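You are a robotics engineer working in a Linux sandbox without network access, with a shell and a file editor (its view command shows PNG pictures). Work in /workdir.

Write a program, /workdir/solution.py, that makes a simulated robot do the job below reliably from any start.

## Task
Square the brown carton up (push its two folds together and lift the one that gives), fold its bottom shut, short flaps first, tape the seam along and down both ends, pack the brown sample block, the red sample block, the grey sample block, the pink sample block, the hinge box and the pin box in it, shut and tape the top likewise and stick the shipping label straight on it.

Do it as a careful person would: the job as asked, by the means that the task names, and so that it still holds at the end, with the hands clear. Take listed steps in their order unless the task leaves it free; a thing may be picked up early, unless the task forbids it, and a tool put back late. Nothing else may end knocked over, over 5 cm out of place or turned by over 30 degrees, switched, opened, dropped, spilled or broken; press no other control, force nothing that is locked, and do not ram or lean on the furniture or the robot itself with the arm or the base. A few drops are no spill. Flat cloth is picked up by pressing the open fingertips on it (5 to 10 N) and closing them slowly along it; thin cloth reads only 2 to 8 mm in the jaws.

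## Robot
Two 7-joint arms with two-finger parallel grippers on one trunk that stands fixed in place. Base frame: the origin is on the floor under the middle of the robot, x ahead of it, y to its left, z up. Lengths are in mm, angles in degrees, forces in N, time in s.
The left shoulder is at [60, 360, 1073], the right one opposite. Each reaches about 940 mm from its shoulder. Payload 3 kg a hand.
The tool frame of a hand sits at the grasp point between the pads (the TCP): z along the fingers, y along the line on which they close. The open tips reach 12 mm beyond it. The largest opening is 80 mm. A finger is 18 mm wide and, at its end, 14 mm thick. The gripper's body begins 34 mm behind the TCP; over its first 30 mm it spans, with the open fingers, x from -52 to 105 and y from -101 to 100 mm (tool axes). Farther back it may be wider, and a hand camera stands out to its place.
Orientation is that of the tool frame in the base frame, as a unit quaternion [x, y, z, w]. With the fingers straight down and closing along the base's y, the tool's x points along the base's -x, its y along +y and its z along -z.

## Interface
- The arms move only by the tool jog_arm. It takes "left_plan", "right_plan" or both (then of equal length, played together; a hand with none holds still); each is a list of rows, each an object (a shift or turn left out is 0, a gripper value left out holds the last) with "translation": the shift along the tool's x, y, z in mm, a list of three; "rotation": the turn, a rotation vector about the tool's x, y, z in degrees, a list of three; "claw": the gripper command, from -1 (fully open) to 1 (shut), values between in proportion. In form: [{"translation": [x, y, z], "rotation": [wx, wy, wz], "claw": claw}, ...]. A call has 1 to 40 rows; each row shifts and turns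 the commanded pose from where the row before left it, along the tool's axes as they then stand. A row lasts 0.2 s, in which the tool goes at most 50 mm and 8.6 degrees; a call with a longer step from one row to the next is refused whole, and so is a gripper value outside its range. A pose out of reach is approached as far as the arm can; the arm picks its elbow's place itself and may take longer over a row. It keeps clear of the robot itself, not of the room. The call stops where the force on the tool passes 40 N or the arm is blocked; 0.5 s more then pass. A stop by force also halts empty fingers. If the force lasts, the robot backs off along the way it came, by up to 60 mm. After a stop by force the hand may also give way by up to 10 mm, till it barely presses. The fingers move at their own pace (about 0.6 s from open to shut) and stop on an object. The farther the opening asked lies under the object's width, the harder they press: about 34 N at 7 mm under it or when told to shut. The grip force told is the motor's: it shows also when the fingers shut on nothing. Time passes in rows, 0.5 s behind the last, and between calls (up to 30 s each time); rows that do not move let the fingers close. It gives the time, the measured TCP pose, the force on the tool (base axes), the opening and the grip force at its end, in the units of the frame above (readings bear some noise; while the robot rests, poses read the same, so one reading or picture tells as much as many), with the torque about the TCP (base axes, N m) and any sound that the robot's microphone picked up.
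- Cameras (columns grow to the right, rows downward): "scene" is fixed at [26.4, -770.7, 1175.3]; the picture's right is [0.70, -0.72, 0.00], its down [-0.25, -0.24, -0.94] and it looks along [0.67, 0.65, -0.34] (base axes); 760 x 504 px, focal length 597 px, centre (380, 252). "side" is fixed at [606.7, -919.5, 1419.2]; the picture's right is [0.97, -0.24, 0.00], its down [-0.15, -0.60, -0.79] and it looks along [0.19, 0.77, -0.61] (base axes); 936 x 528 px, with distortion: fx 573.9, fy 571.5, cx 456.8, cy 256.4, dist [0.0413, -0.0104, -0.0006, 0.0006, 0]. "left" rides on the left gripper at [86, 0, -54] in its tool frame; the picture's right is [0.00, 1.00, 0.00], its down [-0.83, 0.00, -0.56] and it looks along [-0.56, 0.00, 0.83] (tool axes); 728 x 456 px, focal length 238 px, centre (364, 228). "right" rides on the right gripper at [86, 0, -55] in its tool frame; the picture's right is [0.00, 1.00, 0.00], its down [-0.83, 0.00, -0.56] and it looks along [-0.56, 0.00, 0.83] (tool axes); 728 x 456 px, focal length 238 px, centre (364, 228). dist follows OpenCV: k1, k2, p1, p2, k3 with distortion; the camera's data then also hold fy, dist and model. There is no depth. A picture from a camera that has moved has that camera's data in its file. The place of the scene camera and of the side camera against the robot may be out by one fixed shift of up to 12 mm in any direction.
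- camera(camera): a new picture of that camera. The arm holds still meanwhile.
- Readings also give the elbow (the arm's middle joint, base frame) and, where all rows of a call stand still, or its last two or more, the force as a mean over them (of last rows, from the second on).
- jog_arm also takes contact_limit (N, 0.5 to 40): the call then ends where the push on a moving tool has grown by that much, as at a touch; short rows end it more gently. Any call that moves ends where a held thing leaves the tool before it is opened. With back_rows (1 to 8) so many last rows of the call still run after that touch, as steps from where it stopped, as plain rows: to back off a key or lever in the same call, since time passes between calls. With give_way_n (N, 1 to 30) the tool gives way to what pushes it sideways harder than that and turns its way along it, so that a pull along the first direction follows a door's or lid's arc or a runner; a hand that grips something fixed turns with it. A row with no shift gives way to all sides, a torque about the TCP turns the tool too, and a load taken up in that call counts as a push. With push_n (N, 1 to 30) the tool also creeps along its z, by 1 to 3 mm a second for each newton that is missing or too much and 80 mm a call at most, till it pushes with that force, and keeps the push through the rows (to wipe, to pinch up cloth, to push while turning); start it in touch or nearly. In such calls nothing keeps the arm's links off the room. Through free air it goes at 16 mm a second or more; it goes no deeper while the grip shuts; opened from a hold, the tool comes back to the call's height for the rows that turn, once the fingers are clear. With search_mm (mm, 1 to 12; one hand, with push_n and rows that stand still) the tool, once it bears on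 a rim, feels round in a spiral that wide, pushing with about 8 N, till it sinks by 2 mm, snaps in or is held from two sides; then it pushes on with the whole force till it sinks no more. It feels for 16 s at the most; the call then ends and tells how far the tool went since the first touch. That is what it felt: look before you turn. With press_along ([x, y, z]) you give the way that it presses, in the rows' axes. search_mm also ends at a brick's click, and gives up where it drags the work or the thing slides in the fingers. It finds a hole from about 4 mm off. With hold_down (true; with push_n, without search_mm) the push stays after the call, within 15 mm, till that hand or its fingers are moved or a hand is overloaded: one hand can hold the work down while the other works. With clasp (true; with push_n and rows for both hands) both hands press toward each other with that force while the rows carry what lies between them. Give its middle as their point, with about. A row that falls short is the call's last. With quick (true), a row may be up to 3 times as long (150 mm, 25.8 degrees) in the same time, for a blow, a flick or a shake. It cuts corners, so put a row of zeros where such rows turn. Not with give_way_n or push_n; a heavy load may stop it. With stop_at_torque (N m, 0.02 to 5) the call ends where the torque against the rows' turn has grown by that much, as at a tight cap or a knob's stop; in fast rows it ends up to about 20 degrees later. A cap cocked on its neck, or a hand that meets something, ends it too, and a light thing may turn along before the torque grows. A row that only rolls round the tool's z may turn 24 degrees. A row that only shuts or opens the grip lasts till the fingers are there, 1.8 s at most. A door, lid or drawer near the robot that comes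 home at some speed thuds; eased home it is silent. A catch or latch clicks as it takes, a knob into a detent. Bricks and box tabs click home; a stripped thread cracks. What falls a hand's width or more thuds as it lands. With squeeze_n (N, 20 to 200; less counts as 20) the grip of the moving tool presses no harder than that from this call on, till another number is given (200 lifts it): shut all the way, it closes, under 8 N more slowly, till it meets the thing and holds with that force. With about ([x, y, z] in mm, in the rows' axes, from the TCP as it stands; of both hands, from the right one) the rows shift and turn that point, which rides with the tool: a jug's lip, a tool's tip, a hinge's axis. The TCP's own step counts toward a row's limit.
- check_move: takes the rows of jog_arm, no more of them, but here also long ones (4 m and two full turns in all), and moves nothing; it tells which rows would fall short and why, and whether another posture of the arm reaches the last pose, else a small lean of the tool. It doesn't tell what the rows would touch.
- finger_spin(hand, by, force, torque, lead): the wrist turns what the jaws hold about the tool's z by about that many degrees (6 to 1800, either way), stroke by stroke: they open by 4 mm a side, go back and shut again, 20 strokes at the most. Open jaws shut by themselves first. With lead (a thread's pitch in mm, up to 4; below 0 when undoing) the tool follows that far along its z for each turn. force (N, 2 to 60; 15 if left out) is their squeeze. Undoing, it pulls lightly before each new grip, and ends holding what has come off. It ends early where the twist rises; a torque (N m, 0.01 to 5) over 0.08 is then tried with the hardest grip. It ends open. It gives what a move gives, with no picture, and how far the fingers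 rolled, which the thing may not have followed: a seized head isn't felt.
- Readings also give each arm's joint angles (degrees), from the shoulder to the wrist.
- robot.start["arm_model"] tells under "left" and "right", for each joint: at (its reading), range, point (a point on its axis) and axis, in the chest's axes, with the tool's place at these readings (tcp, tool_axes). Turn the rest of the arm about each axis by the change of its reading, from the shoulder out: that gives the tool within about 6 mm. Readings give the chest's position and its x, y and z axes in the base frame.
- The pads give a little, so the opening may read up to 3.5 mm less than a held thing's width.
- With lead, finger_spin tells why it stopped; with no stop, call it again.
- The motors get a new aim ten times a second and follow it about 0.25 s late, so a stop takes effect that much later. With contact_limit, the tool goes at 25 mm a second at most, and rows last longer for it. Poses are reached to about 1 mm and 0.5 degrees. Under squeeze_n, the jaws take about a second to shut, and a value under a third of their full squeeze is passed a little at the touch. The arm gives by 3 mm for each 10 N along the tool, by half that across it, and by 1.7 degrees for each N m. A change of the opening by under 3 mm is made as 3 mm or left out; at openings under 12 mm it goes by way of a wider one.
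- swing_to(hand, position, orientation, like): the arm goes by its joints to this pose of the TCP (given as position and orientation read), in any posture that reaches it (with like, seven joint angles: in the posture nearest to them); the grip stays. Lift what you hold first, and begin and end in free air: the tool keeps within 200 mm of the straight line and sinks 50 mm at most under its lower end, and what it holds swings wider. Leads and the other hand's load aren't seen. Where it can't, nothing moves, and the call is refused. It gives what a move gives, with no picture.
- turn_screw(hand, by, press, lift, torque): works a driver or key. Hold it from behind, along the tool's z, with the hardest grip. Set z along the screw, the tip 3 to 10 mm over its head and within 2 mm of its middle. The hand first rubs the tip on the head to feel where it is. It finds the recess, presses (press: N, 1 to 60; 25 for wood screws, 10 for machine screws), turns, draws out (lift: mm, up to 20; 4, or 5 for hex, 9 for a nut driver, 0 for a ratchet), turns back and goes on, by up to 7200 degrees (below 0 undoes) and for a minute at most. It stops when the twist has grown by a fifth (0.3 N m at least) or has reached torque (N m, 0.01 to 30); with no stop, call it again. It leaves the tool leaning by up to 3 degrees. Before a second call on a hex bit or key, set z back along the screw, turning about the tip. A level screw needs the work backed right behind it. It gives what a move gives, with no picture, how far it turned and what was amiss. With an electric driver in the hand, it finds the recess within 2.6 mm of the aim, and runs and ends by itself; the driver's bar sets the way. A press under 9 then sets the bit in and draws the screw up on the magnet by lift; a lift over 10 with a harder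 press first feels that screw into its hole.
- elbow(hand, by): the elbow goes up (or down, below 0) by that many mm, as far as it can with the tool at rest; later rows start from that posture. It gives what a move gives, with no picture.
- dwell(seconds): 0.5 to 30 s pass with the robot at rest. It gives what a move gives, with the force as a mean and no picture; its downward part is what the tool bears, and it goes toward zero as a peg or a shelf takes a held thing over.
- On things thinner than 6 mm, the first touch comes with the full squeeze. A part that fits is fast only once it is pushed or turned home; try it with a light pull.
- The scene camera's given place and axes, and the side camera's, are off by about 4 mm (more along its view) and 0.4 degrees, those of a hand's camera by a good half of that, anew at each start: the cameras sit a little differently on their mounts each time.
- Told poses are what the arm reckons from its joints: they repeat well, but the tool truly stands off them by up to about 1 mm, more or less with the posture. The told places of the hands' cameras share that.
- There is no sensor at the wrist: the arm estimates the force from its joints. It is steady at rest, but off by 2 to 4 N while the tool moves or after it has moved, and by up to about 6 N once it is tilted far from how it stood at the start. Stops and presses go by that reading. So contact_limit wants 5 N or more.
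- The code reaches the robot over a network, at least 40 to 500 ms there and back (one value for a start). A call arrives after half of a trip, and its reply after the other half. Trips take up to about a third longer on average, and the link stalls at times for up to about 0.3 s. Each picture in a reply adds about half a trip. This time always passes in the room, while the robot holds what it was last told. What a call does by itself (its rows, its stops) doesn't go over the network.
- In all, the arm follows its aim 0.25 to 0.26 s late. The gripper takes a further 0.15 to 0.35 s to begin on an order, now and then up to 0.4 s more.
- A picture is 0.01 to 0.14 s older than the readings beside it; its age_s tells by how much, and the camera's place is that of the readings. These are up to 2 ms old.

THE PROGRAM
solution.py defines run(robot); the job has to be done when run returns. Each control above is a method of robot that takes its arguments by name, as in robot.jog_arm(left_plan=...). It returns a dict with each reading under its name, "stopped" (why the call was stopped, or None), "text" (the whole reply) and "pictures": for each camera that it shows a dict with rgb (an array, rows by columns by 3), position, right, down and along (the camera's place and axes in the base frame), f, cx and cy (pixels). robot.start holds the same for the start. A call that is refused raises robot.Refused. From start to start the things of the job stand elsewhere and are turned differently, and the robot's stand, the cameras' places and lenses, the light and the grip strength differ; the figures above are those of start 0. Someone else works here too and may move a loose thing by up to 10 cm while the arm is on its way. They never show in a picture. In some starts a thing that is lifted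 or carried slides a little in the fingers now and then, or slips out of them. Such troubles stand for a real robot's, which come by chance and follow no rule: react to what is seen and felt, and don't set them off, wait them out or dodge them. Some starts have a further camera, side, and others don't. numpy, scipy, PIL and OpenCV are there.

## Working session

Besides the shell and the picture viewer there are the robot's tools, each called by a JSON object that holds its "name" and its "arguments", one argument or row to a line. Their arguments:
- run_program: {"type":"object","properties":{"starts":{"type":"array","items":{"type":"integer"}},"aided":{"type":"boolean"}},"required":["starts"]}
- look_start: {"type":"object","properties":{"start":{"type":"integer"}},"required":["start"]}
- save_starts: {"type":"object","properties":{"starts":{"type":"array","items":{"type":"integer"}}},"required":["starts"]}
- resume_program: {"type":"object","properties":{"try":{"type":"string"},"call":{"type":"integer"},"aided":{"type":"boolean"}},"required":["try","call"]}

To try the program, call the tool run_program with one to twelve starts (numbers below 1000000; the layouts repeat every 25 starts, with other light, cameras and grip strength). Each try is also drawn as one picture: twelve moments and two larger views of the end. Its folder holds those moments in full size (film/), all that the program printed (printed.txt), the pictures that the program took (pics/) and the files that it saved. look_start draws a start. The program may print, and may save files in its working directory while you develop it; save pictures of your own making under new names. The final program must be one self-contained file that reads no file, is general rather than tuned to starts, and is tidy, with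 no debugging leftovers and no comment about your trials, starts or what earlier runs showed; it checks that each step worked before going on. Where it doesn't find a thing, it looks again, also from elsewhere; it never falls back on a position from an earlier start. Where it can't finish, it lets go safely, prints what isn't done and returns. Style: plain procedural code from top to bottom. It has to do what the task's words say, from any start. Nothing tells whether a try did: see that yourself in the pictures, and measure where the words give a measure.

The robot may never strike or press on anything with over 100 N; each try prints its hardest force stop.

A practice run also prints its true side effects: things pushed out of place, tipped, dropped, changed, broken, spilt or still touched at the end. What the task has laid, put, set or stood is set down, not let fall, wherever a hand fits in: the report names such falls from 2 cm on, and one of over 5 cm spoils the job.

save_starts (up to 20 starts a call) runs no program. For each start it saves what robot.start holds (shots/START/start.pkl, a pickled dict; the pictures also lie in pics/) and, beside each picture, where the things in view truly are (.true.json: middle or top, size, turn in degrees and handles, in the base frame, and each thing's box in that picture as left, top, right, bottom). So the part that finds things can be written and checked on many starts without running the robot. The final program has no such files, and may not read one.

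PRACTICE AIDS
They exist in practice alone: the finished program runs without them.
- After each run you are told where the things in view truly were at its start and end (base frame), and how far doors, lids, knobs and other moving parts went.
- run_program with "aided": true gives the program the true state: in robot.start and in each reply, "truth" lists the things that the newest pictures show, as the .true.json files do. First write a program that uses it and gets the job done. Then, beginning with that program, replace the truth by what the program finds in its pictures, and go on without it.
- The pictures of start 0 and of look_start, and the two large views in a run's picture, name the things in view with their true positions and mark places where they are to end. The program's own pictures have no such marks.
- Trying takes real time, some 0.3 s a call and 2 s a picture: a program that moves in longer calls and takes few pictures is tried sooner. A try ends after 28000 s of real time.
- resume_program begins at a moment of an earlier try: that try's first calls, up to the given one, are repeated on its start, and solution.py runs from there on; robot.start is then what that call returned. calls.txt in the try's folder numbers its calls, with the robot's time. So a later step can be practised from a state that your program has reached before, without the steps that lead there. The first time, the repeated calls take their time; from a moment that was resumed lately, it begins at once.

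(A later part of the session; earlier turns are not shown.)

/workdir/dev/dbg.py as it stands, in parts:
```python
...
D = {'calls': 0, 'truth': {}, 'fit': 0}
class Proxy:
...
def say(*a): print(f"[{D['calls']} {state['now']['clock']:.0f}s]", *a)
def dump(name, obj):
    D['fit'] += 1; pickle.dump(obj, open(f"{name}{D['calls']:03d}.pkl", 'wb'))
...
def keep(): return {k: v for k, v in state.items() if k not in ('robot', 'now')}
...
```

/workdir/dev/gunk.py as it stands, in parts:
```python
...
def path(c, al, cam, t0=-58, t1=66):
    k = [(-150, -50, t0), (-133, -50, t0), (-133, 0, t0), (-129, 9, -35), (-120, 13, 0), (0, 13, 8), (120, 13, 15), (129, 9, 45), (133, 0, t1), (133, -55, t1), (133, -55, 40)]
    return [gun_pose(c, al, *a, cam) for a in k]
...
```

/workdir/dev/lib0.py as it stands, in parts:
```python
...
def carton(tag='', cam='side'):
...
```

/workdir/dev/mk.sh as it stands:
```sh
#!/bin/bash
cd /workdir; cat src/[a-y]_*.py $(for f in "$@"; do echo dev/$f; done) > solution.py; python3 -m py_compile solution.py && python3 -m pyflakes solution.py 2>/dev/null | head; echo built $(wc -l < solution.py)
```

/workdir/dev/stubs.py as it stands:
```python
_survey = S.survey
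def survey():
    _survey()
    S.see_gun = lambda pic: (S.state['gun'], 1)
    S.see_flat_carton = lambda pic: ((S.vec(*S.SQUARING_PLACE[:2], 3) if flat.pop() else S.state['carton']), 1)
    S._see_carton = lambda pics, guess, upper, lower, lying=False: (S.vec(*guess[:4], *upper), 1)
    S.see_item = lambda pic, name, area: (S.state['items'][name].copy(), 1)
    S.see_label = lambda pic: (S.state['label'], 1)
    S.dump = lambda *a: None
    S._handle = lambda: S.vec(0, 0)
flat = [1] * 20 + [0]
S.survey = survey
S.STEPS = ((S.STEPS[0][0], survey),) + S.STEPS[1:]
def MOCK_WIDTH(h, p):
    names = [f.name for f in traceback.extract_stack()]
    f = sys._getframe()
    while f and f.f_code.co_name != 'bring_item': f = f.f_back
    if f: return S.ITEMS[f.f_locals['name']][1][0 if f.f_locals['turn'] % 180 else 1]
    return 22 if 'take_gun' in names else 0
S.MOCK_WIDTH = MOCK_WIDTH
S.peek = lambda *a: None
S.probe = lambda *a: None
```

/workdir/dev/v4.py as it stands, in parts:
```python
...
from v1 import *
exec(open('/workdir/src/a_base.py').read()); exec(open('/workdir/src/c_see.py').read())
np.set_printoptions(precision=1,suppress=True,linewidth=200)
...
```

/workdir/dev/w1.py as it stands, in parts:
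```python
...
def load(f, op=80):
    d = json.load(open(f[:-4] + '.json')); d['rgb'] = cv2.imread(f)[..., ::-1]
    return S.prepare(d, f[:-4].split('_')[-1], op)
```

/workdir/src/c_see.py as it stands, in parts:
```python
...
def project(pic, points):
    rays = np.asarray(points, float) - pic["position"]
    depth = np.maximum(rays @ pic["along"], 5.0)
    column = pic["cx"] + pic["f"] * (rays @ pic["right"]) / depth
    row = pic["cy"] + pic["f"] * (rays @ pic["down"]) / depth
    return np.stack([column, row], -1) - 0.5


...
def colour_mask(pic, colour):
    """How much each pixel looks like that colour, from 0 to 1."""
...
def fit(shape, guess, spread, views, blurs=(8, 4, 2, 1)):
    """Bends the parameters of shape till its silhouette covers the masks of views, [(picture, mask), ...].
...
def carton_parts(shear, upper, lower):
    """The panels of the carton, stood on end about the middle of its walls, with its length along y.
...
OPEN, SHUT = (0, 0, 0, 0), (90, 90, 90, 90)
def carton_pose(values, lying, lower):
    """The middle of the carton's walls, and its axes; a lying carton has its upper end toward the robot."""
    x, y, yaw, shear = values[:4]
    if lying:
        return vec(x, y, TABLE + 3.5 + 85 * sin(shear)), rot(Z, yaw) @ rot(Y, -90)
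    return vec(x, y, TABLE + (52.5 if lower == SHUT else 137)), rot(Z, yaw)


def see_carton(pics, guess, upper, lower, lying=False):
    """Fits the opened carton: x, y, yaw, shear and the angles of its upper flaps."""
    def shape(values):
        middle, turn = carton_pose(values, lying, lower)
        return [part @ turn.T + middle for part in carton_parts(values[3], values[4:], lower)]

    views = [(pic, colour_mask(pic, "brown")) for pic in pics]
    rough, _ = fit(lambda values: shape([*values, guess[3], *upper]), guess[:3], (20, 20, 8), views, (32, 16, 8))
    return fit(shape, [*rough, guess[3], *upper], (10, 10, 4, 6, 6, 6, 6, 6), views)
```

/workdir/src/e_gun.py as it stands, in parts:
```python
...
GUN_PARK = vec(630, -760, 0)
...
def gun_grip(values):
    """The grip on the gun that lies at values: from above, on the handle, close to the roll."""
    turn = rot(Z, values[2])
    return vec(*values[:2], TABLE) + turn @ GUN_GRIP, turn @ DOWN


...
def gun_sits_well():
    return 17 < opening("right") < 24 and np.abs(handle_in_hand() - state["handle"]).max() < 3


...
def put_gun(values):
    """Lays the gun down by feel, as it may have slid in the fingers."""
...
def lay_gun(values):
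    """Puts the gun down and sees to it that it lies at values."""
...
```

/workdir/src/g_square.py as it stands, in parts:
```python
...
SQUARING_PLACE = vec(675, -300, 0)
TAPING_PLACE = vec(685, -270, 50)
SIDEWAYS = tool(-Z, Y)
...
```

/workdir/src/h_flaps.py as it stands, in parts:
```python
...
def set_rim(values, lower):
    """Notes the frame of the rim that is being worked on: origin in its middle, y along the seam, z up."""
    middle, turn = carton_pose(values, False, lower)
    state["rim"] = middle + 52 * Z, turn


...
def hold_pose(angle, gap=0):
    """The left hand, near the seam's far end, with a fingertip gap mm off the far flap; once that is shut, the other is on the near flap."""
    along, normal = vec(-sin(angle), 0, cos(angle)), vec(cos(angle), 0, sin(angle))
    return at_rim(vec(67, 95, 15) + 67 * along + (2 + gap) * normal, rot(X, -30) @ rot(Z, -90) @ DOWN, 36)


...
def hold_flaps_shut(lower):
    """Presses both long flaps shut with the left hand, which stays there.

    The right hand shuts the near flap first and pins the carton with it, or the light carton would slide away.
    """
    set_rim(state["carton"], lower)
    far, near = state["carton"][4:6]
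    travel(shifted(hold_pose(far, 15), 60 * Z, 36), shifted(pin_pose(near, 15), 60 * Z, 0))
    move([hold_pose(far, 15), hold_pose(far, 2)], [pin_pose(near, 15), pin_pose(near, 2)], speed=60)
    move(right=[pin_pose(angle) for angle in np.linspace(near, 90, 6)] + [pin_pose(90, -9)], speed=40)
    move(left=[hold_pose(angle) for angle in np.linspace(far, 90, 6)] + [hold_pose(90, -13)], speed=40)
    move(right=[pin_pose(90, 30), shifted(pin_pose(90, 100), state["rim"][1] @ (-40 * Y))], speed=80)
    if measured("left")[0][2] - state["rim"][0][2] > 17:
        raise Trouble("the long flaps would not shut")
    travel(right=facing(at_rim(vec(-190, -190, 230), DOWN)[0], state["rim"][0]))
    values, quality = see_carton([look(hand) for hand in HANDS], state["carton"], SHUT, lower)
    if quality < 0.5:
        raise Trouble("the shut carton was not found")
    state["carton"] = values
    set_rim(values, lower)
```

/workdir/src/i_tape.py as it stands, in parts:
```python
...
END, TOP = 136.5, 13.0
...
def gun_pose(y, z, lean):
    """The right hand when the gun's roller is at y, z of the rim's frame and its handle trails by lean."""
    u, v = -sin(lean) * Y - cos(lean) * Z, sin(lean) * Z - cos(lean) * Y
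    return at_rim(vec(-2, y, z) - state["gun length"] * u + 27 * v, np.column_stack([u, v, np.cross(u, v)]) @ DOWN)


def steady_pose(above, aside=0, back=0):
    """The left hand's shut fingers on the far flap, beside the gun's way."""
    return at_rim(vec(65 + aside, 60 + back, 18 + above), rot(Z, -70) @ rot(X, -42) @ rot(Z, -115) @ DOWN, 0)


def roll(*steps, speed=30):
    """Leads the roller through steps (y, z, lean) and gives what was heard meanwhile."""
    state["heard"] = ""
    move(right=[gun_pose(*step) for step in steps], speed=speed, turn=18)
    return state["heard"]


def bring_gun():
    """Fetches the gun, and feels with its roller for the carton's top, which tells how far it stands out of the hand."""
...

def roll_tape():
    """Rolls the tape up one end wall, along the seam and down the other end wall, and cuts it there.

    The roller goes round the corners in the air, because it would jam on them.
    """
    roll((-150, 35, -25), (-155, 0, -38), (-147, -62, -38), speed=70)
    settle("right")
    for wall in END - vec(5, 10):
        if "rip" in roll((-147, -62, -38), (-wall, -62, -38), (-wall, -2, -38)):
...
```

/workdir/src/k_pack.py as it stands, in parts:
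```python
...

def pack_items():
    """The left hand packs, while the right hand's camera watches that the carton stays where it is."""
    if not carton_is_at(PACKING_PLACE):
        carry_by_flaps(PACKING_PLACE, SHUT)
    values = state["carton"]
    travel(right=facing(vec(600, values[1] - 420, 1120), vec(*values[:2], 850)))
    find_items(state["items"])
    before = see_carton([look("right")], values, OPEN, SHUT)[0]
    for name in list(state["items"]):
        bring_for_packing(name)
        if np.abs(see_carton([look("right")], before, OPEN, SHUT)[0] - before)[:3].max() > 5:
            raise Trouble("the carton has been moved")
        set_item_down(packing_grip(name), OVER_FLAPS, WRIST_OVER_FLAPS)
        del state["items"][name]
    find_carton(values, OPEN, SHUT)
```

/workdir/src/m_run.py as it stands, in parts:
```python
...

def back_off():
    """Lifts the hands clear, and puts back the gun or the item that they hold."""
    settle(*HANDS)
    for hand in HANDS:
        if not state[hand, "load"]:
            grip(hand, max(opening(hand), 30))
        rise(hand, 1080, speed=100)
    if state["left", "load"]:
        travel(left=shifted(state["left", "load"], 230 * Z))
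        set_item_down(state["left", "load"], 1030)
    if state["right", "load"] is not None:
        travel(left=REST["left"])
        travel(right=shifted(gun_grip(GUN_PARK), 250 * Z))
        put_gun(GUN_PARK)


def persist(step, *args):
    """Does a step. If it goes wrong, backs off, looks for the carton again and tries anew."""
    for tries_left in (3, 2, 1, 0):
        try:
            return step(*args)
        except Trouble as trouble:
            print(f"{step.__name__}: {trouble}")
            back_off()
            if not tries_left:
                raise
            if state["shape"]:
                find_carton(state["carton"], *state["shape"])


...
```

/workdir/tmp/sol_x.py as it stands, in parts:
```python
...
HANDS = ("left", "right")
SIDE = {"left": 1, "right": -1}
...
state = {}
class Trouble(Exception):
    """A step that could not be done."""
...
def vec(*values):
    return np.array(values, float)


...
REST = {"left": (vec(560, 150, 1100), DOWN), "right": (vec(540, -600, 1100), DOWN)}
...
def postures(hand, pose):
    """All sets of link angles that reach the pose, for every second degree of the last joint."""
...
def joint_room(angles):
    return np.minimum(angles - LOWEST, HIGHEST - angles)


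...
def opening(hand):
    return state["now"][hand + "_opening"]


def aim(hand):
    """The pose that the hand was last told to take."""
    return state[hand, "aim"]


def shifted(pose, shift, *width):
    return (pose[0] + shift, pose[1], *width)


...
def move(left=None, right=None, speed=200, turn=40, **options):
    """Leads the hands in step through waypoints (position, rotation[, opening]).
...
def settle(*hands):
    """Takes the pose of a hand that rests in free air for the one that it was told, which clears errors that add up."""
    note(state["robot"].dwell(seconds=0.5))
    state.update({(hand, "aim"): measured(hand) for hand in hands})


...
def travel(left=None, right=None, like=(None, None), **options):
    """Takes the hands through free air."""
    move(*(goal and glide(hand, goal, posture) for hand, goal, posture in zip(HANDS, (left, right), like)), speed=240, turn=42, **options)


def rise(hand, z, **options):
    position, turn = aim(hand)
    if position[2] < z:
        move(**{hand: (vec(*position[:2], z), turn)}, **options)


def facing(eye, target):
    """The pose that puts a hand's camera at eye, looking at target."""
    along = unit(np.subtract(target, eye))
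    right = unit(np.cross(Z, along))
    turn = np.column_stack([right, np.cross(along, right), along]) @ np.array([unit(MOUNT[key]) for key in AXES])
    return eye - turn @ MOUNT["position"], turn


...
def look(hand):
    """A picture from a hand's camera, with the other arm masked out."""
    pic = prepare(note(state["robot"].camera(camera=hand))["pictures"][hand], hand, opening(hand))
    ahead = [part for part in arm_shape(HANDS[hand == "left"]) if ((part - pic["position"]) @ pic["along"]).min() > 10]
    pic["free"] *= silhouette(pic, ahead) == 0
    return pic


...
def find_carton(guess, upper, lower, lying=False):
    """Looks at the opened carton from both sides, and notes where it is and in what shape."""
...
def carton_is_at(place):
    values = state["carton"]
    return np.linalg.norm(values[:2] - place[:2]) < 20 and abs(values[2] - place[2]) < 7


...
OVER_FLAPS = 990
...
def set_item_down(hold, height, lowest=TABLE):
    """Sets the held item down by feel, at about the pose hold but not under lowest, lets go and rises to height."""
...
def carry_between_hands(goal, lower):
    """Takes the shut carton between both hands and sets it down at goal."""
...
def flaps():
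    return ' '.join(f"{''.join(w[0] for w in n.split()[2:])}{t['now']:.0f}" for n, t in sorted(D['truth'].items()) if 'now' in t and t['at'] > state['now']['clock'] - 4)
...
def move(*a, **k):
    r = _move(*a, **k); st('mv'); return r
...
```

```bash
cd /workdir
python3 - <<'E'
p='/workdir/src/i_tape.py'; s=open(p).read()
a=s.index("def roll_tape"); 
s=s[:a]+'''def take_bearings():
    """Lets the right hand rest in free air, and notes the force that it then feels."""
    settle("right")
    state["free force"] = vec(*state["now"]["right_ft_force"])


def press_on(path, inward):
    """Rolls the tape on, stretch by stretch. Where none is heard to unroll, it goes over that stretch again, further inward.

    Gives how much further that was in the end.
    """
    depth, outward = 0, state["rim"][1] @ vec(0, -inward[0], -inward[1])
    for stretch in zip(path, path[1:]):
        while "rip" not in roll(*(step + depth * vec(*inward, 0) for step in stretch)):
            if depth >= 12 or (state["now"]["right_ft_force"] - state["free force"]) @ outward > 7:
                break
            depth += 2
    return depth


def roll_tape():
    """Rolls the tape up one end wall, along the seam and down the other end wall, and cuts it there.

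    The roller goes round the corners in the air, because it would jam on them.
    """
    roll((-150, 35, -25), (-155, 0, -38), (-147, -62, -38), speed=70)
    take_bearings()
    press_on([(4.5 - END, z, -38) for z in (-62, -40, -23, -2)], (1, 0))
    roll((-END, 8, -36), (-131, 18, -22), (-118, 20, -2))
    take_bearings()
    press_on([(y, TOP - 1.5, -2) for y in (-118, *range(-110, 0, 20))], (0, -1))
    move(left=[hold_pose(90, 30), shifted(hold_pose(90, 50), state["rim"][1] @ (90 * X), 0), steady_pose(30, 30), steady_pose(8)], speed=80)
    settle("left")
    move(left=steady_pose(-10), speed=30)
    press_on([(y, TOP - 1.5, -2) for y in (*range(-10, 100, 20), 121)], (0, -1))
    roll((125, TOP + 3, 5), (135, TOP + 3, 35), (END + 7, 6, 56), (END + 7, -12, 56))
    take_bearings()
    depth = press_on([(END + y, z, 56) for y, z in ((1, -12), (0, -14), (-1.5, -44), (-1.5, -64))], (-1, 0))
    roll((END - depth, -57, 56))
    if not any("snap" in roll((END + 0.5 - depth, -57, lean), speed=20) for lean in (38, 34, 30, 26)):
        raise Trouble("the tape was not cut")
    roll((175, -55, 30), speed=50)


def tape_gaps():
    """How many spots along the seam and down the end walls look no more orange than the card beside them."""
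    origin, axes = state["rim"]
    travel(right=facing(origin + axes @ vec(-150, -270, 130), origin - 30 * Z))
    gaps = 0
    for hand in HANDS:
        pic = look(hand)
        orange = cv2.blur(pic["red"] - pic["blue"], (3, 3))
        for y, z in [(y, 0) for y in range(10, 120, 20)] + [(123.5, z) for z in (-12, -30, -48)]:
            spots = project(pic, origin + vec(*((x, SIDE[hand] * y, z) for x in (0, -55, 55))) @ axes.T).astype(np.float32)
            tape, *card = cv2.remap(orange, spots[None, :, 0], spots[None, :, 1], cv2.INTER_LINEAR)[0]
            gaps += tape < np.mean(card) + 0.25
    return gaps


def tape_seam(lower):
    if not carton_is_at(TAPING_PLACE):
        carry_between_hands(TAPING_PLACE, lower)
        find_carton((*TAPING_PLACE, 90), *state["shape"])
    hold_flaps_shut(lower)
    bring_gun()
    roll_tape()
    move(left=[steady_pose(30, 30), steady_pose(170, 190, 200)], speed=120)
    move(right=[gun_pose(175, 60, 20), gun_pose(-60, 90, 0)], speed=120, turn=30)
    travel(right=shifted(gun_grip(GUN_PARK), 200 * Z))
    lay_gun(GUN_PARK if lower == OPEN else state["gun's place"])
    set_rim(find_carton(state["carton"], SHUT, lower), lower)
    if min(state["carton"][4:6]) < 80:
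        raise Trouble("the tape does not hold the flaps")
    if tape_gaps():
        raise Trouble("the tape has a gap")
'''
open(p,'w').write(s)

p='/workdir/src/h_flaps.py'; s=open(p).read()
s=s.replace('far, near = state["carton"][4:6]','far, near = np.minimum(state["carton"][4:6], 90)')
open(p,'w').write(s)
p='/workdir/src/g_square.py'; s=open(p).read()
s=s.replace("TAPING_PLACE = vec(685, -270, 50)","TAPING_PLACE = vec(685, -270, 48)")
open(p,'w').write(s)
p='/workdir/src/e_gun.py'; s=open(p).read()
s=s.replace('state["handle"]).max() < 3','state["handle"]).max() < 4')
open(p,'w').write(s)

p='/workdir/src/c_see.py'; s=open(p).read()
a=s.index("def see_carton(")
s=s[:a]+'''def carton_shape(values, lower, lying=False):
    middle, turn = carton_pose(values, lying, lower)
    return [part @ turn.T + middle for part in carton_parts(values[3], values[4:], lower)]


def see_carton(pics, guess, upper, lower, lying=False):
    """Fits the opened carton: x, y, yaw, shear and the angles of its upper flaps."""
    views = [(pic, colour_mask(pic, "brown")) for pic in pics]
    rough, _ = fit(lambda place: carton_shape([*place, guess[3], *upper], lower, lying), guess[:3], (20, 20, 8), views, (32, 16, 8))
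    return fit(lambda values: carton_shape(values, lower, lying), [*rough, guess[3], *upper], (10, 10, 4, 6, 6, 6, 6, 6), views)
'''
open(p,'w').write(s)

p='/workdir/src/k_pack.py'; s=open(p).read()
s=s.replace('''def pack_items():''','''def watch_carton():
    """Where the right hand's camera sees the open carton."""
    pic, values = look("right"), state["carton"]
    return fit(lambda place: carton_shape([*place, *values[2:]], SHUT), values[:2], (20, 20), [(pic, colour_mask(pic, "brown"))], (16, 8, 4))[0]


def pack_items():''')
s=s.replace('before = see_carton([look("right")], values, OPEN, SHUT)[0]','before = watch_carton()')
s=s.replace('if np.abs(see_carton([look("right")], before, OPEN, SHUT)[0] - before)[:3].max() > 5:','if np.linalg.norm(watch_carton() - before) > 6:')
open(p,'w').write(s)

p='/workdir/src/m_run.py'; s=open(p).read()
a=s.index("def back_off"); b=s.index("def persist")
s=s[:a]+'''def back_off():
    """Lifts the hands clear, and puts back the gun or the item that they hold."""
    settle(*HANDS)
    for hand in HANDS:
        if state[hand, "load"] is None and opening(hand) < 27:
            move(**{hand: shifted(aim(hand), 4 * Z, 30)})
        position, turn = aim(hand)
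        within_reach = [z for z in range(900, 1101, 20) if joint_room(postures(hand, (vec(*position[:2], z), turn))).min(1).max(initial=0) > 25]
        rise(hand, max(within_reach, default=0), speed=100)
    if state["left", "load"] is not None:
        travel(left=shifted(state["left", "load"], 230 * Z))
        set_item_down(state["left", "load"], OVER_FLAPS)
    if state["right", "load"] is not None:
        travel(left=REST["left"])
        travel(right=shifted(gun_grip(GUN_PARK), 250 * Z))
        put_gun(GUN_PARK)


'''+s[b:]
open(p,'w').write(s)
E
bash dev/mk.sh && cat > dev/t14.py <<'E'
exec(open('/workdir/dev/w1.py').read())
import pickle, time
np.set_printoptions(precision=1, suppress=True, linewidth=200)
def full(d):
    for p, h in zip(d['pics'], S.HANDS):
        logs = np.log(cv2.GaussianBlur(p['rgb'].astype(np.float32), (0, 0), 0.6) + 4) - d['state'][h, 'grey']
        p['red'], p['blue'], p['light'] = logs[..., 0] - logs[..., 1], logs[..., 2] - logs[..., 1], logs.mean(-1)
    return d
if __name__ == '__main__':
  for f, up in (('062_start5/carton134', (42, 42, 90, 90)), ('062_start5/carton084', S.SHUT), ('062_start13/carton139', (42, 42, 90, 90)), ('062_start13/carton090', S.SHUT), ('062_start5/carton077', S.OPEN), ('062_start5/carton070', (0, 0, 90, 90))):
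    d = full(pickle.load(open(f'/workdir/runs/{f}.pkl', 'rb')))
    v, q = S.see_carton(d['pics'], d['guess'], up, d['lower']); print(f, d['v'], '->', v, round(q, 2))
  for f in ('062_start5/carton134', '062_start13/carton139'):
    d = full(pickle.load(open(f'/workdir/runs/{f}.pkl', 'rb'))); S.set_rim(d['v'], d['lower']); origin, axes = S.state['rim']
    for pic, hand in zip(d['pics'], S.HANDS):
        orange = cv2.blur(pic["red"] - pic["blue"], (3, 3)); o = []
        for y, z in [(y, 0) for y in range(10, 120, 20)] + [(123.5, z) for z in (-12, -30, -48)]:
            spots = S.project(pic, origin + S.vec(*((x, S.SIDE[hand] * y, z) for x in (0, -55, 55))) @ axes.T).astype(np.float32)
            tape, *card = cv2.remap(orange, spots[None, :, 0], spots[None, :, 1], cv2.INTER_LINEAR)[0]; o.append(round(float(tape - np.mean(card)), 2))
        print(f, hand, o)
E
python3 dev/t14.py
```

```text
built 1537
062_start5/carton134 [ 682.1 -258.9   51.6   89.6   86.6   88.6   90.    90. ] -> [ 682.  -259.7   51.4   89.2   86.7   88.2   90.    90. ] 0.79
062_start5/carton084 [ 679.6 -262.    50.5   89.1   41.1   35.5   91.1   90. ] -> [ 679.5 -261.6   50.6   89.    41.1   35.7   90.9   87.2] 0.76
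062_start13/carton139 [ 683.7 -261.5   50.6   89.2   88.5   88.    90.    90. ] -> [ 683.8 -261.5   50.9   88.9   88.1   87.3   90.    90. ] 0.89
062_start13/carton090 [ 682.8 -264.5   51.2   88.9   42.    37.1   90.    90. ] -> [ 682.6 -264.1   51.1   88.8   41.9   37.2   95.1   88.7] 0.89
062_start5/carton077 [ 681.4 -261.6   51.7   89.8   -1.6   -0.8   90.    90. ] -> [ 681.2 -261.7   51.7   90.5   -3.3   -0.2   -0.4   21.4] 0.65
062_start5/carton070 [ 684.6 -264.2   50.6   90.3   -3.3   -0.9   -1.8    2.2] -> [ 684.5 -265.1   50.9   89.7   -0.3    3.1   74.1   81.6] 0.68
062_start5/carton134 left [0.86, 0.84, 0.82, 0.82, 0.81, 0.83, 0.88, 0.91, 0.82]
062_start5/carton134 right [0.84, 0.84, 0.84, 0.82, 0.82, 0.82, -0.11, -0.21, 0.21]
062_start13/carton139 left [0.81, 0.8, 0.78, 0.77, 0.76, 0.76, 0.84, 0.76, 0.01]
062_start13/carton139 right [0.82, 0.8, 0.83, 0.81, 0.79, 0.83, 0.09, -0.09, 0.16]
```

```bash
cd /workdir && python3 - <<'E'
p='/workdir/src/c_see.py'; s=open(p).read()
a=s.index("def see_carton(")
s=s[:a]+'''def see_carton(pics, guess, upper, lower, lying=False):
    """Fits the opened carton: x, y, yaw, shear and the angles of its upper flaps."""
    def refine(values, blurs):
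        return fit(lambda values: carton_shape(values, lower, lying), values, (10, 10, 4, 6, 6, 6, 6, 6), views, blurs)

    views = [(pic, colour_mask(pic, "brown")) for pic in pics]
    rough, _ = fit(lambda place: carton_shape([*place, guess[3], *upper], lower, lying), guess[:3], (20, 20, 8), views, (32, 16, 8))
    values, quality = refine([*rough, guess[3], *upper], (8, 4, 2, 1))
    if upper[2] > upper[0]:
        for short_flaps in ((0, 90), (90, 0), (0, 0), (45, 90), (90, 45), (45, 45)):
            other, other_quality = refine([*values[:6], *short_flaps], (2,))
            if other_quality > quality + 0.02:
                values, quality = other, other_quality
    return values, quality
'''
open(p,'w').write(s)
p='/workdir/src/i_tape.py'; s=open(p).read()
s=s.replace("np.mean(card) + 0.25","np.mean(card) + 0.35")
open(p,'w').write(s)
E
bash dev/mk.sh && cat > dev/t15.py <<'E'
__name__ = 'x'; exec(open('/workdir/dev/t14.py').read())
from multiprocessing import Pool
def one(f):
    d = pickle.load(open(f, 'rb'))
    if d['lying'] or len(d['pics']) < 2 or d['upper'][0] != 0: return ''
    d = full(d); t = time.time()
    v, q = S.see_carton(d['pics'], d['guess'], (0, 0, 90, 90), d['lower']); return f"{f[14:]} {d['upper']} q{d['q']:.2f} -> {v[4:]} {q:.2f} {time.time() - t:.1f}s"
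for f in sorted(glob.glob('/workdir/runs/062_*/carton*.pkl') + glob.glob('/workdir/runs/058_*/carton*.pkl')):
    r = one(f)
    if r: print(r)
E
python3 dev/t15.py
```

```text
built 1546
058_start13/carton056.pkl (0, 0, 0, 0) q0.85 -> [-0.1 -0.3  0.1  5.3] 0.84 2.4s
058_start13/carton067.pkl (0, 0, 0, 0) q0.79 -> [-3.  -1.3 -3.7  2.4] 0.81 2.6s
058_start13/carton074.pkl (0, 0, 90, 90) q0.85 -> [-0.9 -1.  90.  92.3] 0.85 2.5s
062_start1/carton129.pkl (0, 0, 0, 0) q0.80 -> [-0.5  0.2 -3.8 -0.5] 0.81 2.5s
062_start1/carton140.pkl (0, 0, 0, 0) q0.82 -> [-0.9  0.8 -2.3  0.1] 0.78 2.5s
062_start1/carton147.pkl (0, 0, 90, 90) q0.82 -> [ 0.1 -1.7 90.  90. ] 0.82 2.5s
062_start13/carton065.pkl (0, 0, 0, 0) q0.85 -> [-0.1 -0.5 -4.5  0.6] 0.85 2.7s
062_start13/carton076.pkl (0, 0, 0, 0) q0.78 -> [ 0.8  0.4 87.1  1.1] 0.76 2.6s
062_start13/carton083.pkl (0, 0, 90, 90) q0.84 -> [ -1.4  -0.9  90.  100.6] 0.84 2.5s
062_start13/carton165.pkl (0, 0, 0, 0) q0.80 -> [ 2.1  1.6 35.3 -2.9] 0.82 2.3s
062_start5/carton059.pkl (0, 0, 0, 0) q0.83 -> [ 0.5 -0.3 -5.2  0.1] 0.83 2.5s
062_start5/carton070.pkl (0, 0, 0, 0) q0.75 -> [-4.3 -1.4 -2.1  2.7] 0.75 2.6s
062_start5/carton077.pkl (0, 0, 90, 90) q0.79 -> [-1.6 -0.8 90.  90. ] 0.79 2.4s
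062_start5/carton160.pkl (0, 0, 0, 0) q0.76 -> [ 2.3  1.5 38.2  2.1] 0.75 2.5s
```

```bash
cd /workdir && cat >> dev/stubs.py <<'E'
S.watch_carton = lambda: S.vec(0, 0)
_tg = S.tape_gaps
S.tape_gaps = lambda: _tg() * 0
E
cat > dev/r2.py <<'E'

_run, _persist, _handle, _press_on, _gaps = run, persist, handle_in_hand, press_on, tape_gaps
def persist(step, *args):
    _persist(step, *args); name = step.__name__ + ('2' if args and args[-1] == SHUT else '')
    pickle.dump(keep(), open(f'state_{name}.pkl', 'wb')); D.setdefault('done', []).append(f"{name}@{D['calls']}")
def handle_in_hand():
    v = _handle(); D.setdefault('handle', []).append(v); return v
def press_on(*a):
    d = _press_on(*a); D.setdefault('depth', []).append(d); return d
def tape_gaps():
    g = _gaps(); say('gaps', g, 'depths', D.pop('depth', ''), 'gun length', round(state['gun length'], 1), 'handle', *D.pop('handle', [])[-3:]); return g
_holds_label = holds_label
def holds_label(hand): r = _holds_label(hand); say('label in hand', r); return r
def run(robot):
    D['quiet'] = True
    try: _run(Proxy(robot))
    finally: say(' '.join(D.get('done', [])[-3:]))
E
cat > dev/dry.sh <<'E'
#!/bin/bash
cd /workdir; python3 dev/mock.py ${1:-13} 2>&1 | grep -v "open_carton\|'roll'\|'tape_seam'\|put_gun\|tumble\|find_carton\|fold_short_flaps'" | cut -c1-220 | tail -${2:-12}
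E
bash dev/mk.sh dbg.py r2.py && bash dev/dry.sh 13
```

```text
built 1631
[145 300s] gaps 18 depths [0, 0, 0, 0] gun length 175.0 handle [0. 0.] [0. 0.] [0. 0.]
[386 740s] gaps 18 depths [0, 0, 0, 0] gun length 175.0 handle [0. 0.] [0. 0.] [0. 0.]
[397 761s] label in hand 0.24251321
The carton is packed, taped and labelled.
[416 815s] fold_long_flaps2@322 tape_seam2@386 stick_label@416
```

{"name": "run_program", "arguments": {
  "starts": [5,13,1],
  "aided": true
}}

```text
start 5: the program ran to its end; ended at 418 s after 202 calls; force stops 1, the hardest at 47 N; side effects: sp carton front bottom is still touched; picture: runs/069_start5/film.png
truly, at the start (base frame, mm): brown carton middle [737.0, -156.0, 742.0], turned -99.0 degrees; sample block middle [624.0, 94.0, 751.0], turned -86.0 degrees; brown carton inside top [693.0, -149.0, 828.0], turned -99.0 degrees; sample block middle [572.0, 218.0, 751.0], turned 78.0 degrees; sample block middle [877.0, 221.0, 751.0], turned -134.0 degrees; sample block middle [748.0, 270.0, 751.0], turned 76.0 degrees; hinge box middle [737.0, 92.0, 756.0], turned 106.0 degrees; pin box middle [665.0, 251.0, 756.0], turned -68.0 degrees; shipping label middle [907.0, 81.0, 815.0], turned -111.0 degrees; brown carton back bottom flap middle [618.0, -310.0, 752.0], turned to 0.0 degrees (shut 90.0, open 0.0); brown carton front bottom flap middle [644.0, -142.0, 742.0], turned to 0.0 degrees (shut 90.0, open 0.0); brown carton left bottom flap middle [653.0, -108.0, 749.0], turned to 0.0 degrees (shut 90.0, open 0.0); brown carton back wall middle [711.0, -324.0, 752.0], turned to 178.0 degrees (shut 90.0, open 0.0); brown carton right bottom flap middle [617.0, -345.0, 745.0], turned to -0.0 degrees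 (shut 90.0, open 0.0); brown carton left wall middle [742.0, -121.0, 749.0], turned to 2.0 degrees (shut 90.0, open 0.0); brown carton right wall middle [706.0, -359.0, 745.0], turned to 2.0 degrees (shut 90.0, open 0.0)
truly, at the end (base frame, mm): brown carton middle [625.0, -336.0, 876.0], turned -41.0 degrees; sample block middle [624.0, 94.0, 751.0], turned -86.0 degrees; brown carton inside top [682.0, -270.0, 921.0], turned -41.0 degrees; sample block middle [572.0, 218.0, 751.0], turned 78.0 degrees; sample block middle [877.0, 221.0, 751.0], turned -134.0 degrees; sample block middle [748.0, 270.0, 751.0], turned 76.0 degrees; hinge box middle [737.0, 92.0, 756.0], turned 106.0 degrees; pin box middle [665.0, 251.0, 756.0], turned -68.0 degrees; shipping label middle [907.0, 81.0, 815.0], turned -111.0 degrees; brown carton right bottom flap middle [745.0, -323.0, 922.0], turned to 91.4 degrees (shut 90.0, open 0.0); brown carton front bottom flap middle [654.0, -303.0, 927.0], turned to 90.3 degrees (shut 90.0, open 0.0); brown carton right wall middle [776.0, -353.0, 876.0], turned to 87.7 degrees (shut 90.0, open 0.0); brown carton back bottom flap middle [716.0, -242.0, 927.0], turned to 90.3 degrees (shut 90.0, open 0.0); brown carton back wall middle [745.0, -210.0, 876.0], turned to 92.3 degrees (shut 90.0, open 0.0); brown carton left bottom flap middle [625.0, -222.0, 923.0], turned to 90.9 degrees (shut 90.0, open 0.0); brown carton right top flap middle [776.0, -353.0, 787.0], turned to 0.6 degrees (shut 90.0, open 0.0)
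truly, parts that move: brown carton back bottom flap turns from 90 (shut) to 0 (open) degrees: 0 at the start, -3 to 90.3 on the way, 90.3 at the end; brown carton front bottom flap turns from 90 (shut) to 0 (open) degrees: 0 at the start, 0 to 90.3 on the way, 90.3 at the end; brown carton left bottom flap turns from 90 (shut) to 0 (open) degrees: 0 at the start, 0 to 172 on the way, 90.9 at the end; brown carton back wall turns from 90 (shut) to 0 (open) degrees: 178 at the start, 85.4 to 178 on the way, 92.3 at the end; brown carton right bottom flap turns from 90 (shut) to 0 (open) degrees: -0 at the start, -0.2 to 172 on the way, 91.4 at the end; brown carton left wall turns from 90 (shut) to 0 (open) degrees: 2 at the start, 2 to 94.6 on the way, 87.7 at the end; brown carton right wall turns from 90 (shut) to 0 (open) degrees: 2 at the start, 2 to 94.6 on the way, 87.7 at the end; brown carton right top flap turns from 90 (shut) to 0 (open) degrees: -0 at the start, -0 to 0.7 on the way, 0.6 at the end
tape_seam: the right arm can't reach [ 903. -665.  921.]
tape_seam: the right arm can't reach [ 903. -665.  921.]
tape_seam: the right arm can't reach [ 903. -665.  921.]
tape_seam: stopped in row 8 (left hand): the force on the tool passed its limit at 47 N (the readings are from after the stop); the commanded pose is now the measured one
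Stopped, because left hand out of reach, approached as far as the arm can: row 8 (row 8: the arm would meet the other arm; short by 13.0 mm and 0.0 degrees). Not done: tape the bottom, turn the carton over, pack it, carry it to the taping place, fold the top's short flaps, fold the top's long flaps, tape the top, stick the label on.
[202 418s] square_carton@70 fold_short_flaps@77 fold_long_flaps@84

start 13: the program ran to its end; ended at 336 s after 149 calls; force stops 1, the hardest at 40 N; side effects: sp gun is still touched; picture: runs/069_start13/film.png
truly, at the start (base frame, mm): brown carton middle [740.0, -123.0, 742.0], turned -90.0 degrees; sample block middle [619.0, 150.0, 751.0], turned -170.0 degrees; brown carton inside top [695.0, -123.0, 828.0], turned -90.0 degrees; sample block middle [591.0, 262.0, 751.0], turned 110.0 degrees; sample block middle [785.0, 60.0, 751.0], turned 94.0 degrees; sample block middle [670.0, 77.0, 751.0], turned -177.0 degrees; hinge box middle [667.0, 296.0, 756.0], turned 96.0 degrees; pin box middle [731.0, 179.0, 756.0], turned -153.0 degrees; shipping label middle [913.0, 89.0, 815.0], turned -109.0 degrees; brown carton back bottom flap middle [646.0, -293.0, 752.0], turned to 0.0 degrees (shut 90.0, open 0.0); brown carton right bottom flap middle [650.0, -328.0, 745.0], turned to -0.0 degrees (shut 90.0, open 0.0); brown carton back wall middle [740.0, -293.0, 752.0], turned to 178.0 degrees (shut 90.0, open 0.0); brown carton front bottom flap middle [646.0, -123.0, 742.0], turned to 0.0 degrees (shut 90.0, open 0.0); brown carton left bottom flap middle [650.0, -88.0, 749.0], turned to 0.0 degrees (shut 90.0, open 0.0); brown carton right wall middle [740.0, -328.0, 745.0], turned to 2.0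 degrees (shut 90.0, open 0.0); brown carton left wall middle [740.0, -88.0, 749.0], turned to 2.0 degrees (shut 90.0, open 0.0)
truly, at the end (base frame, mm): brown carton middle [680.0, -339.0, 876.0], turned -25.0 degrees; sample block middle [619.0, 150.0, 751.0], turned -170.0 degrees; brown carton inside top [718.0, -261.0, 921.0], turned -25.0 degrees; sample block middle [591.0, 262.0, 751.0], turned 110.0 degrees; sample block middle [785.0, 60.0, 751.0], turned 94.0 degrees; sample block middle [670.0, 77.0, 751.0], turned -177.0 degrees; hinge box middle [667.0, 296.0, 756.0], turned 96.0 degrees; pin box middle [731.0, 179.0, 756.0], turned -153.0 degrees; shipping label middle [913.0, 89.0, 815.0], turned -109.0 degrees; red tape gun middle [560.0, -160.0, 1067.0], turned -6.0 degrees; brown carton left bottom flap middle [649.0, -230.0, 922.0], turned to 91.4 degrees (shut 90.0, open 0.0); brown carton back bottom flap middle [742.0, -224.0, 927.0], turned to 90.3 degrees (shut 90.0, open 0.0); brown carton left wall middle [610.0, -210.0, 876.0], turned to 87.9 degrees (shut 90.0, open 0.0); brown carton front bottom flap middle [699.0, -300.0, 927.0], turned to 90.3 degrees (shut 90.0, open 0.0); brown carton back wall middle [760.0, -185.0, 876.0], turned to 92.1 degrees (shut 90.0, open 0.0); brown carton right bottom flap middle [792.0, -294.0, 922.0], turned to 91.9 degrees (shut 90.0, open 0.0)
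truly, parts that move: brown carton back bottom flap turns from 90 (shut) to 0 (open) degrees: 0 at the start, -2.7 to 90.3 on the way, 90.3 at the end; brown carton right bottom flap turns from 90 (shut) to 0 (open) degrees: -0 at the start, -0.6 to 172 on the way, 91.9 at the end; brown carton back wall turns from 90 (shut) to 0 (open) degrees: 178 at the start, 85.3 to 178 on the way, 92.1 at the end; brown carton front bottom flap turns from 90 (shut) to 0 (open) degrees: 0 at the start, 0 to 90.3 on the way, 90.3 at the end; brown carton left bottom flap turns from 90 (shut) to 0 (open) degrees: 0 at the start, -0.5 to 172 on the way, 91.4 at the end; brown carton right wall turns from 90 (shut) to 0 (open) degrees: 2 at the start, 2 to 94.7 on the way, 87.7 at the end; brown carton left wall turns from 90 (shut) to 0 (open) degrees: 2 at the start, 2 to 94.7 on the way, 87.9 at the end; brown carton right top flap turns from 90 (shut) to 0 (open) degrees: -0 at the start, -0 to 0.5 on the way, 0.5 at the end
tape_seam: the tape was not cut
Stopped, because stopped in row 8 (left hand): the force on the tool passed its limit at 40 N (the readings are from after the stop); the commanded pose is now the measured one. Not done: tape the bottom, turn the carton over, pack it, carry it to the taping place, fold the top's short flaps, fold the top's long flaps, tape the top, stick the label on.
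[149 336s] square_carton@70 fold_short_flaps@77 fold_long_flaps@84

start 1: the program ran to its end; ended at 575 s after 284 calls; force stops 1, the hardest at 46 N; side effects: sp carton front bottom is still touched; picture: runs/069_start1/film.png
truly, at the start (base frame, mm): brown carton middle [727.0, -328.0, 742.0], turned -88.0 degrees; sample block middle [571.0, -135.0, 751.0], turned -106.0 degrees; brown carton inside top [682.0, -329.0, 828.0], turned -88.0 degrees; sample block middle [770.0, -91.0, 751.0], turned -147.0 degrees; sample block middle [658.0, -111.0, 751.0], turned -88.0 degrees; sample block middle [627.0, 151.0, 751.0], turned -64.0 degrees; hinge box middle [778.0, 61.0, 756.0], turned -68.0 degrees; pin box middle [634.0, -6.0, 756.0], turned -92.0 degrees; shipping label middle [891.0, -122.0, 815.0], turned -64.0 degrees; brown carton left bottom flap middle [635.0, -296.0, 749.0], turned to 0.0 degrees (shut 90.0, open 0.0); brown carton front bottom flap middle [633.0, -331.0, 742.0], turned to 0.0 degrees (shut 90.0, open 0.0); brown carton back bottom flap middle [639.0, -501.0, 752.0], turned to 0.0 degrees (shut 90.0, open 0.0); brown carton left wall middle [725.0, -292.0, 749.0], turned to 2.0 degrees (shut 90.0, open 0.0); brown carton right bottom flap middle [644.0, -536.0, 745.0], turned to -0.0 degrees (shut 90.0, open 0.0)
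truly, at the end (base frame, mm): brown carton middle [625.0, -336.0, 876.0], turned -41.0 degrees; sample block middle [730.0, 165.0, 751.0], turned 90.0 degrees; brown carton inside top [683.0, -271.0, 921.0], turned -41.0 degrees; sample block middle [656.0, 255.0, 751.0], turned 0.0 degrees; sample block middle [819.0, 180.0, 751.0], turned 90.0 degrees; sample block middle [627.0, 151.0, 751.0], turned -64.0 degrees; hinge box middle [778.0, 61.0, 756.0], turned -68.0 degrees; pin box middle [625.0, 31.0, 756.0], turned 90.0 degrees; shipping label middle [891.0, -122.0, 815.0], turned -64.0 degrees; brown carton right bottom flap middle [745.0, -324.0, 922.0], turned to 92.2 degrees (shut 90.0, open 0.0); brown carton front bottom flap middle [654.0, -304.0, 927.0], turned to 90.3 degrees (shut 90.0, open 0.0); brown carton right wall middle [777.0, -353.0, 876.0], turned to 87.7 degrees (shut 90.0, open 0.0); brown carton back bottom flap middle [716.0, -242.0, 927.0], turned to 90.3 degrees (shut 90.0, open 0.0); brown carton back wall middle [745.0, -210.0, 876.0], turned to 92.3 degrees (shut 90.0, open 0.0); brown carton left bottom flap middle [625.0, -222.0, 922.0], turned to 91.0 degrees (shut 90.0, open 0.0); brown carton right top flap middle [776.0, -353.0, 787.0], turned to 0.5 degrees (shut 90.0, open 0.0)
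truly, parts that move: brown carton left bottom flap turns from 90 (shut) to 0 (open) degrees: 0 at the start, -0.4 to 172 on the way, 91 at the end; brown carton front bottom flap turns from 90 (shut) to 0 (open) degrees: 0 at the start, 0 to 90.3 on the way, 90.3 at the end; brown carton back bottom flap turns from 90 (shut) to 0 (open) degrees: 0 at the start, -2.8 to 90.3 on the way, 90.3 at the end; brown carton left wall turns from 90 (shut) to 0 (open) degrees: 2 at the start, 2 to 95.2 on the way, 87.7 at the end; brown carton right bottom flap turns from 90 (shut) to 0 (open) degrees: -0 at the start, -0.5 to 172 on the way, 92.2 at the end; brown carton back wall turns from 90 (shut) to 0 (open) degrees: 178 at the start, 84.8 to 178 on the way, 92.3 at the end; brown carton right wall turns from 90 (shut) to 0 (open) degrees: 2 at the start, 2 to 95.2 on the way, 87.7 at the end; brown carton back top flap turns from 90 (shut) to 0 (open) degrees: 0 at the start, 0 to 0.1 on the way, 0.1 at the end
tape_seam: the right arm can't reach [ 897. -548.  921.]
tape_seam: the right arm can't reach [ 897. -548.  921.]
tape_seam: the right arm can't reach [ 897. -548.  921.]
tape_seam: stopped in row 8 (left hand): the force on the tool passed its limit at 46 N (the readings are from after the stop); the commanded pose is now the measured one
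Stopped, because left hand out of reach, approached as far as the arm can: row 8 (row 8: the arm would meet the other arm; short by 17.0 mm and 0.0 degrees). Not done: tape the bottom, turn the carton over, pack it, carry it to the taping place, fold the top's short flaps, fold the top's long flaps, tape the top, stick the label on.
[284 575s] square_carton@153 fold_short_flaps@160 fold_long_flaps@167
```

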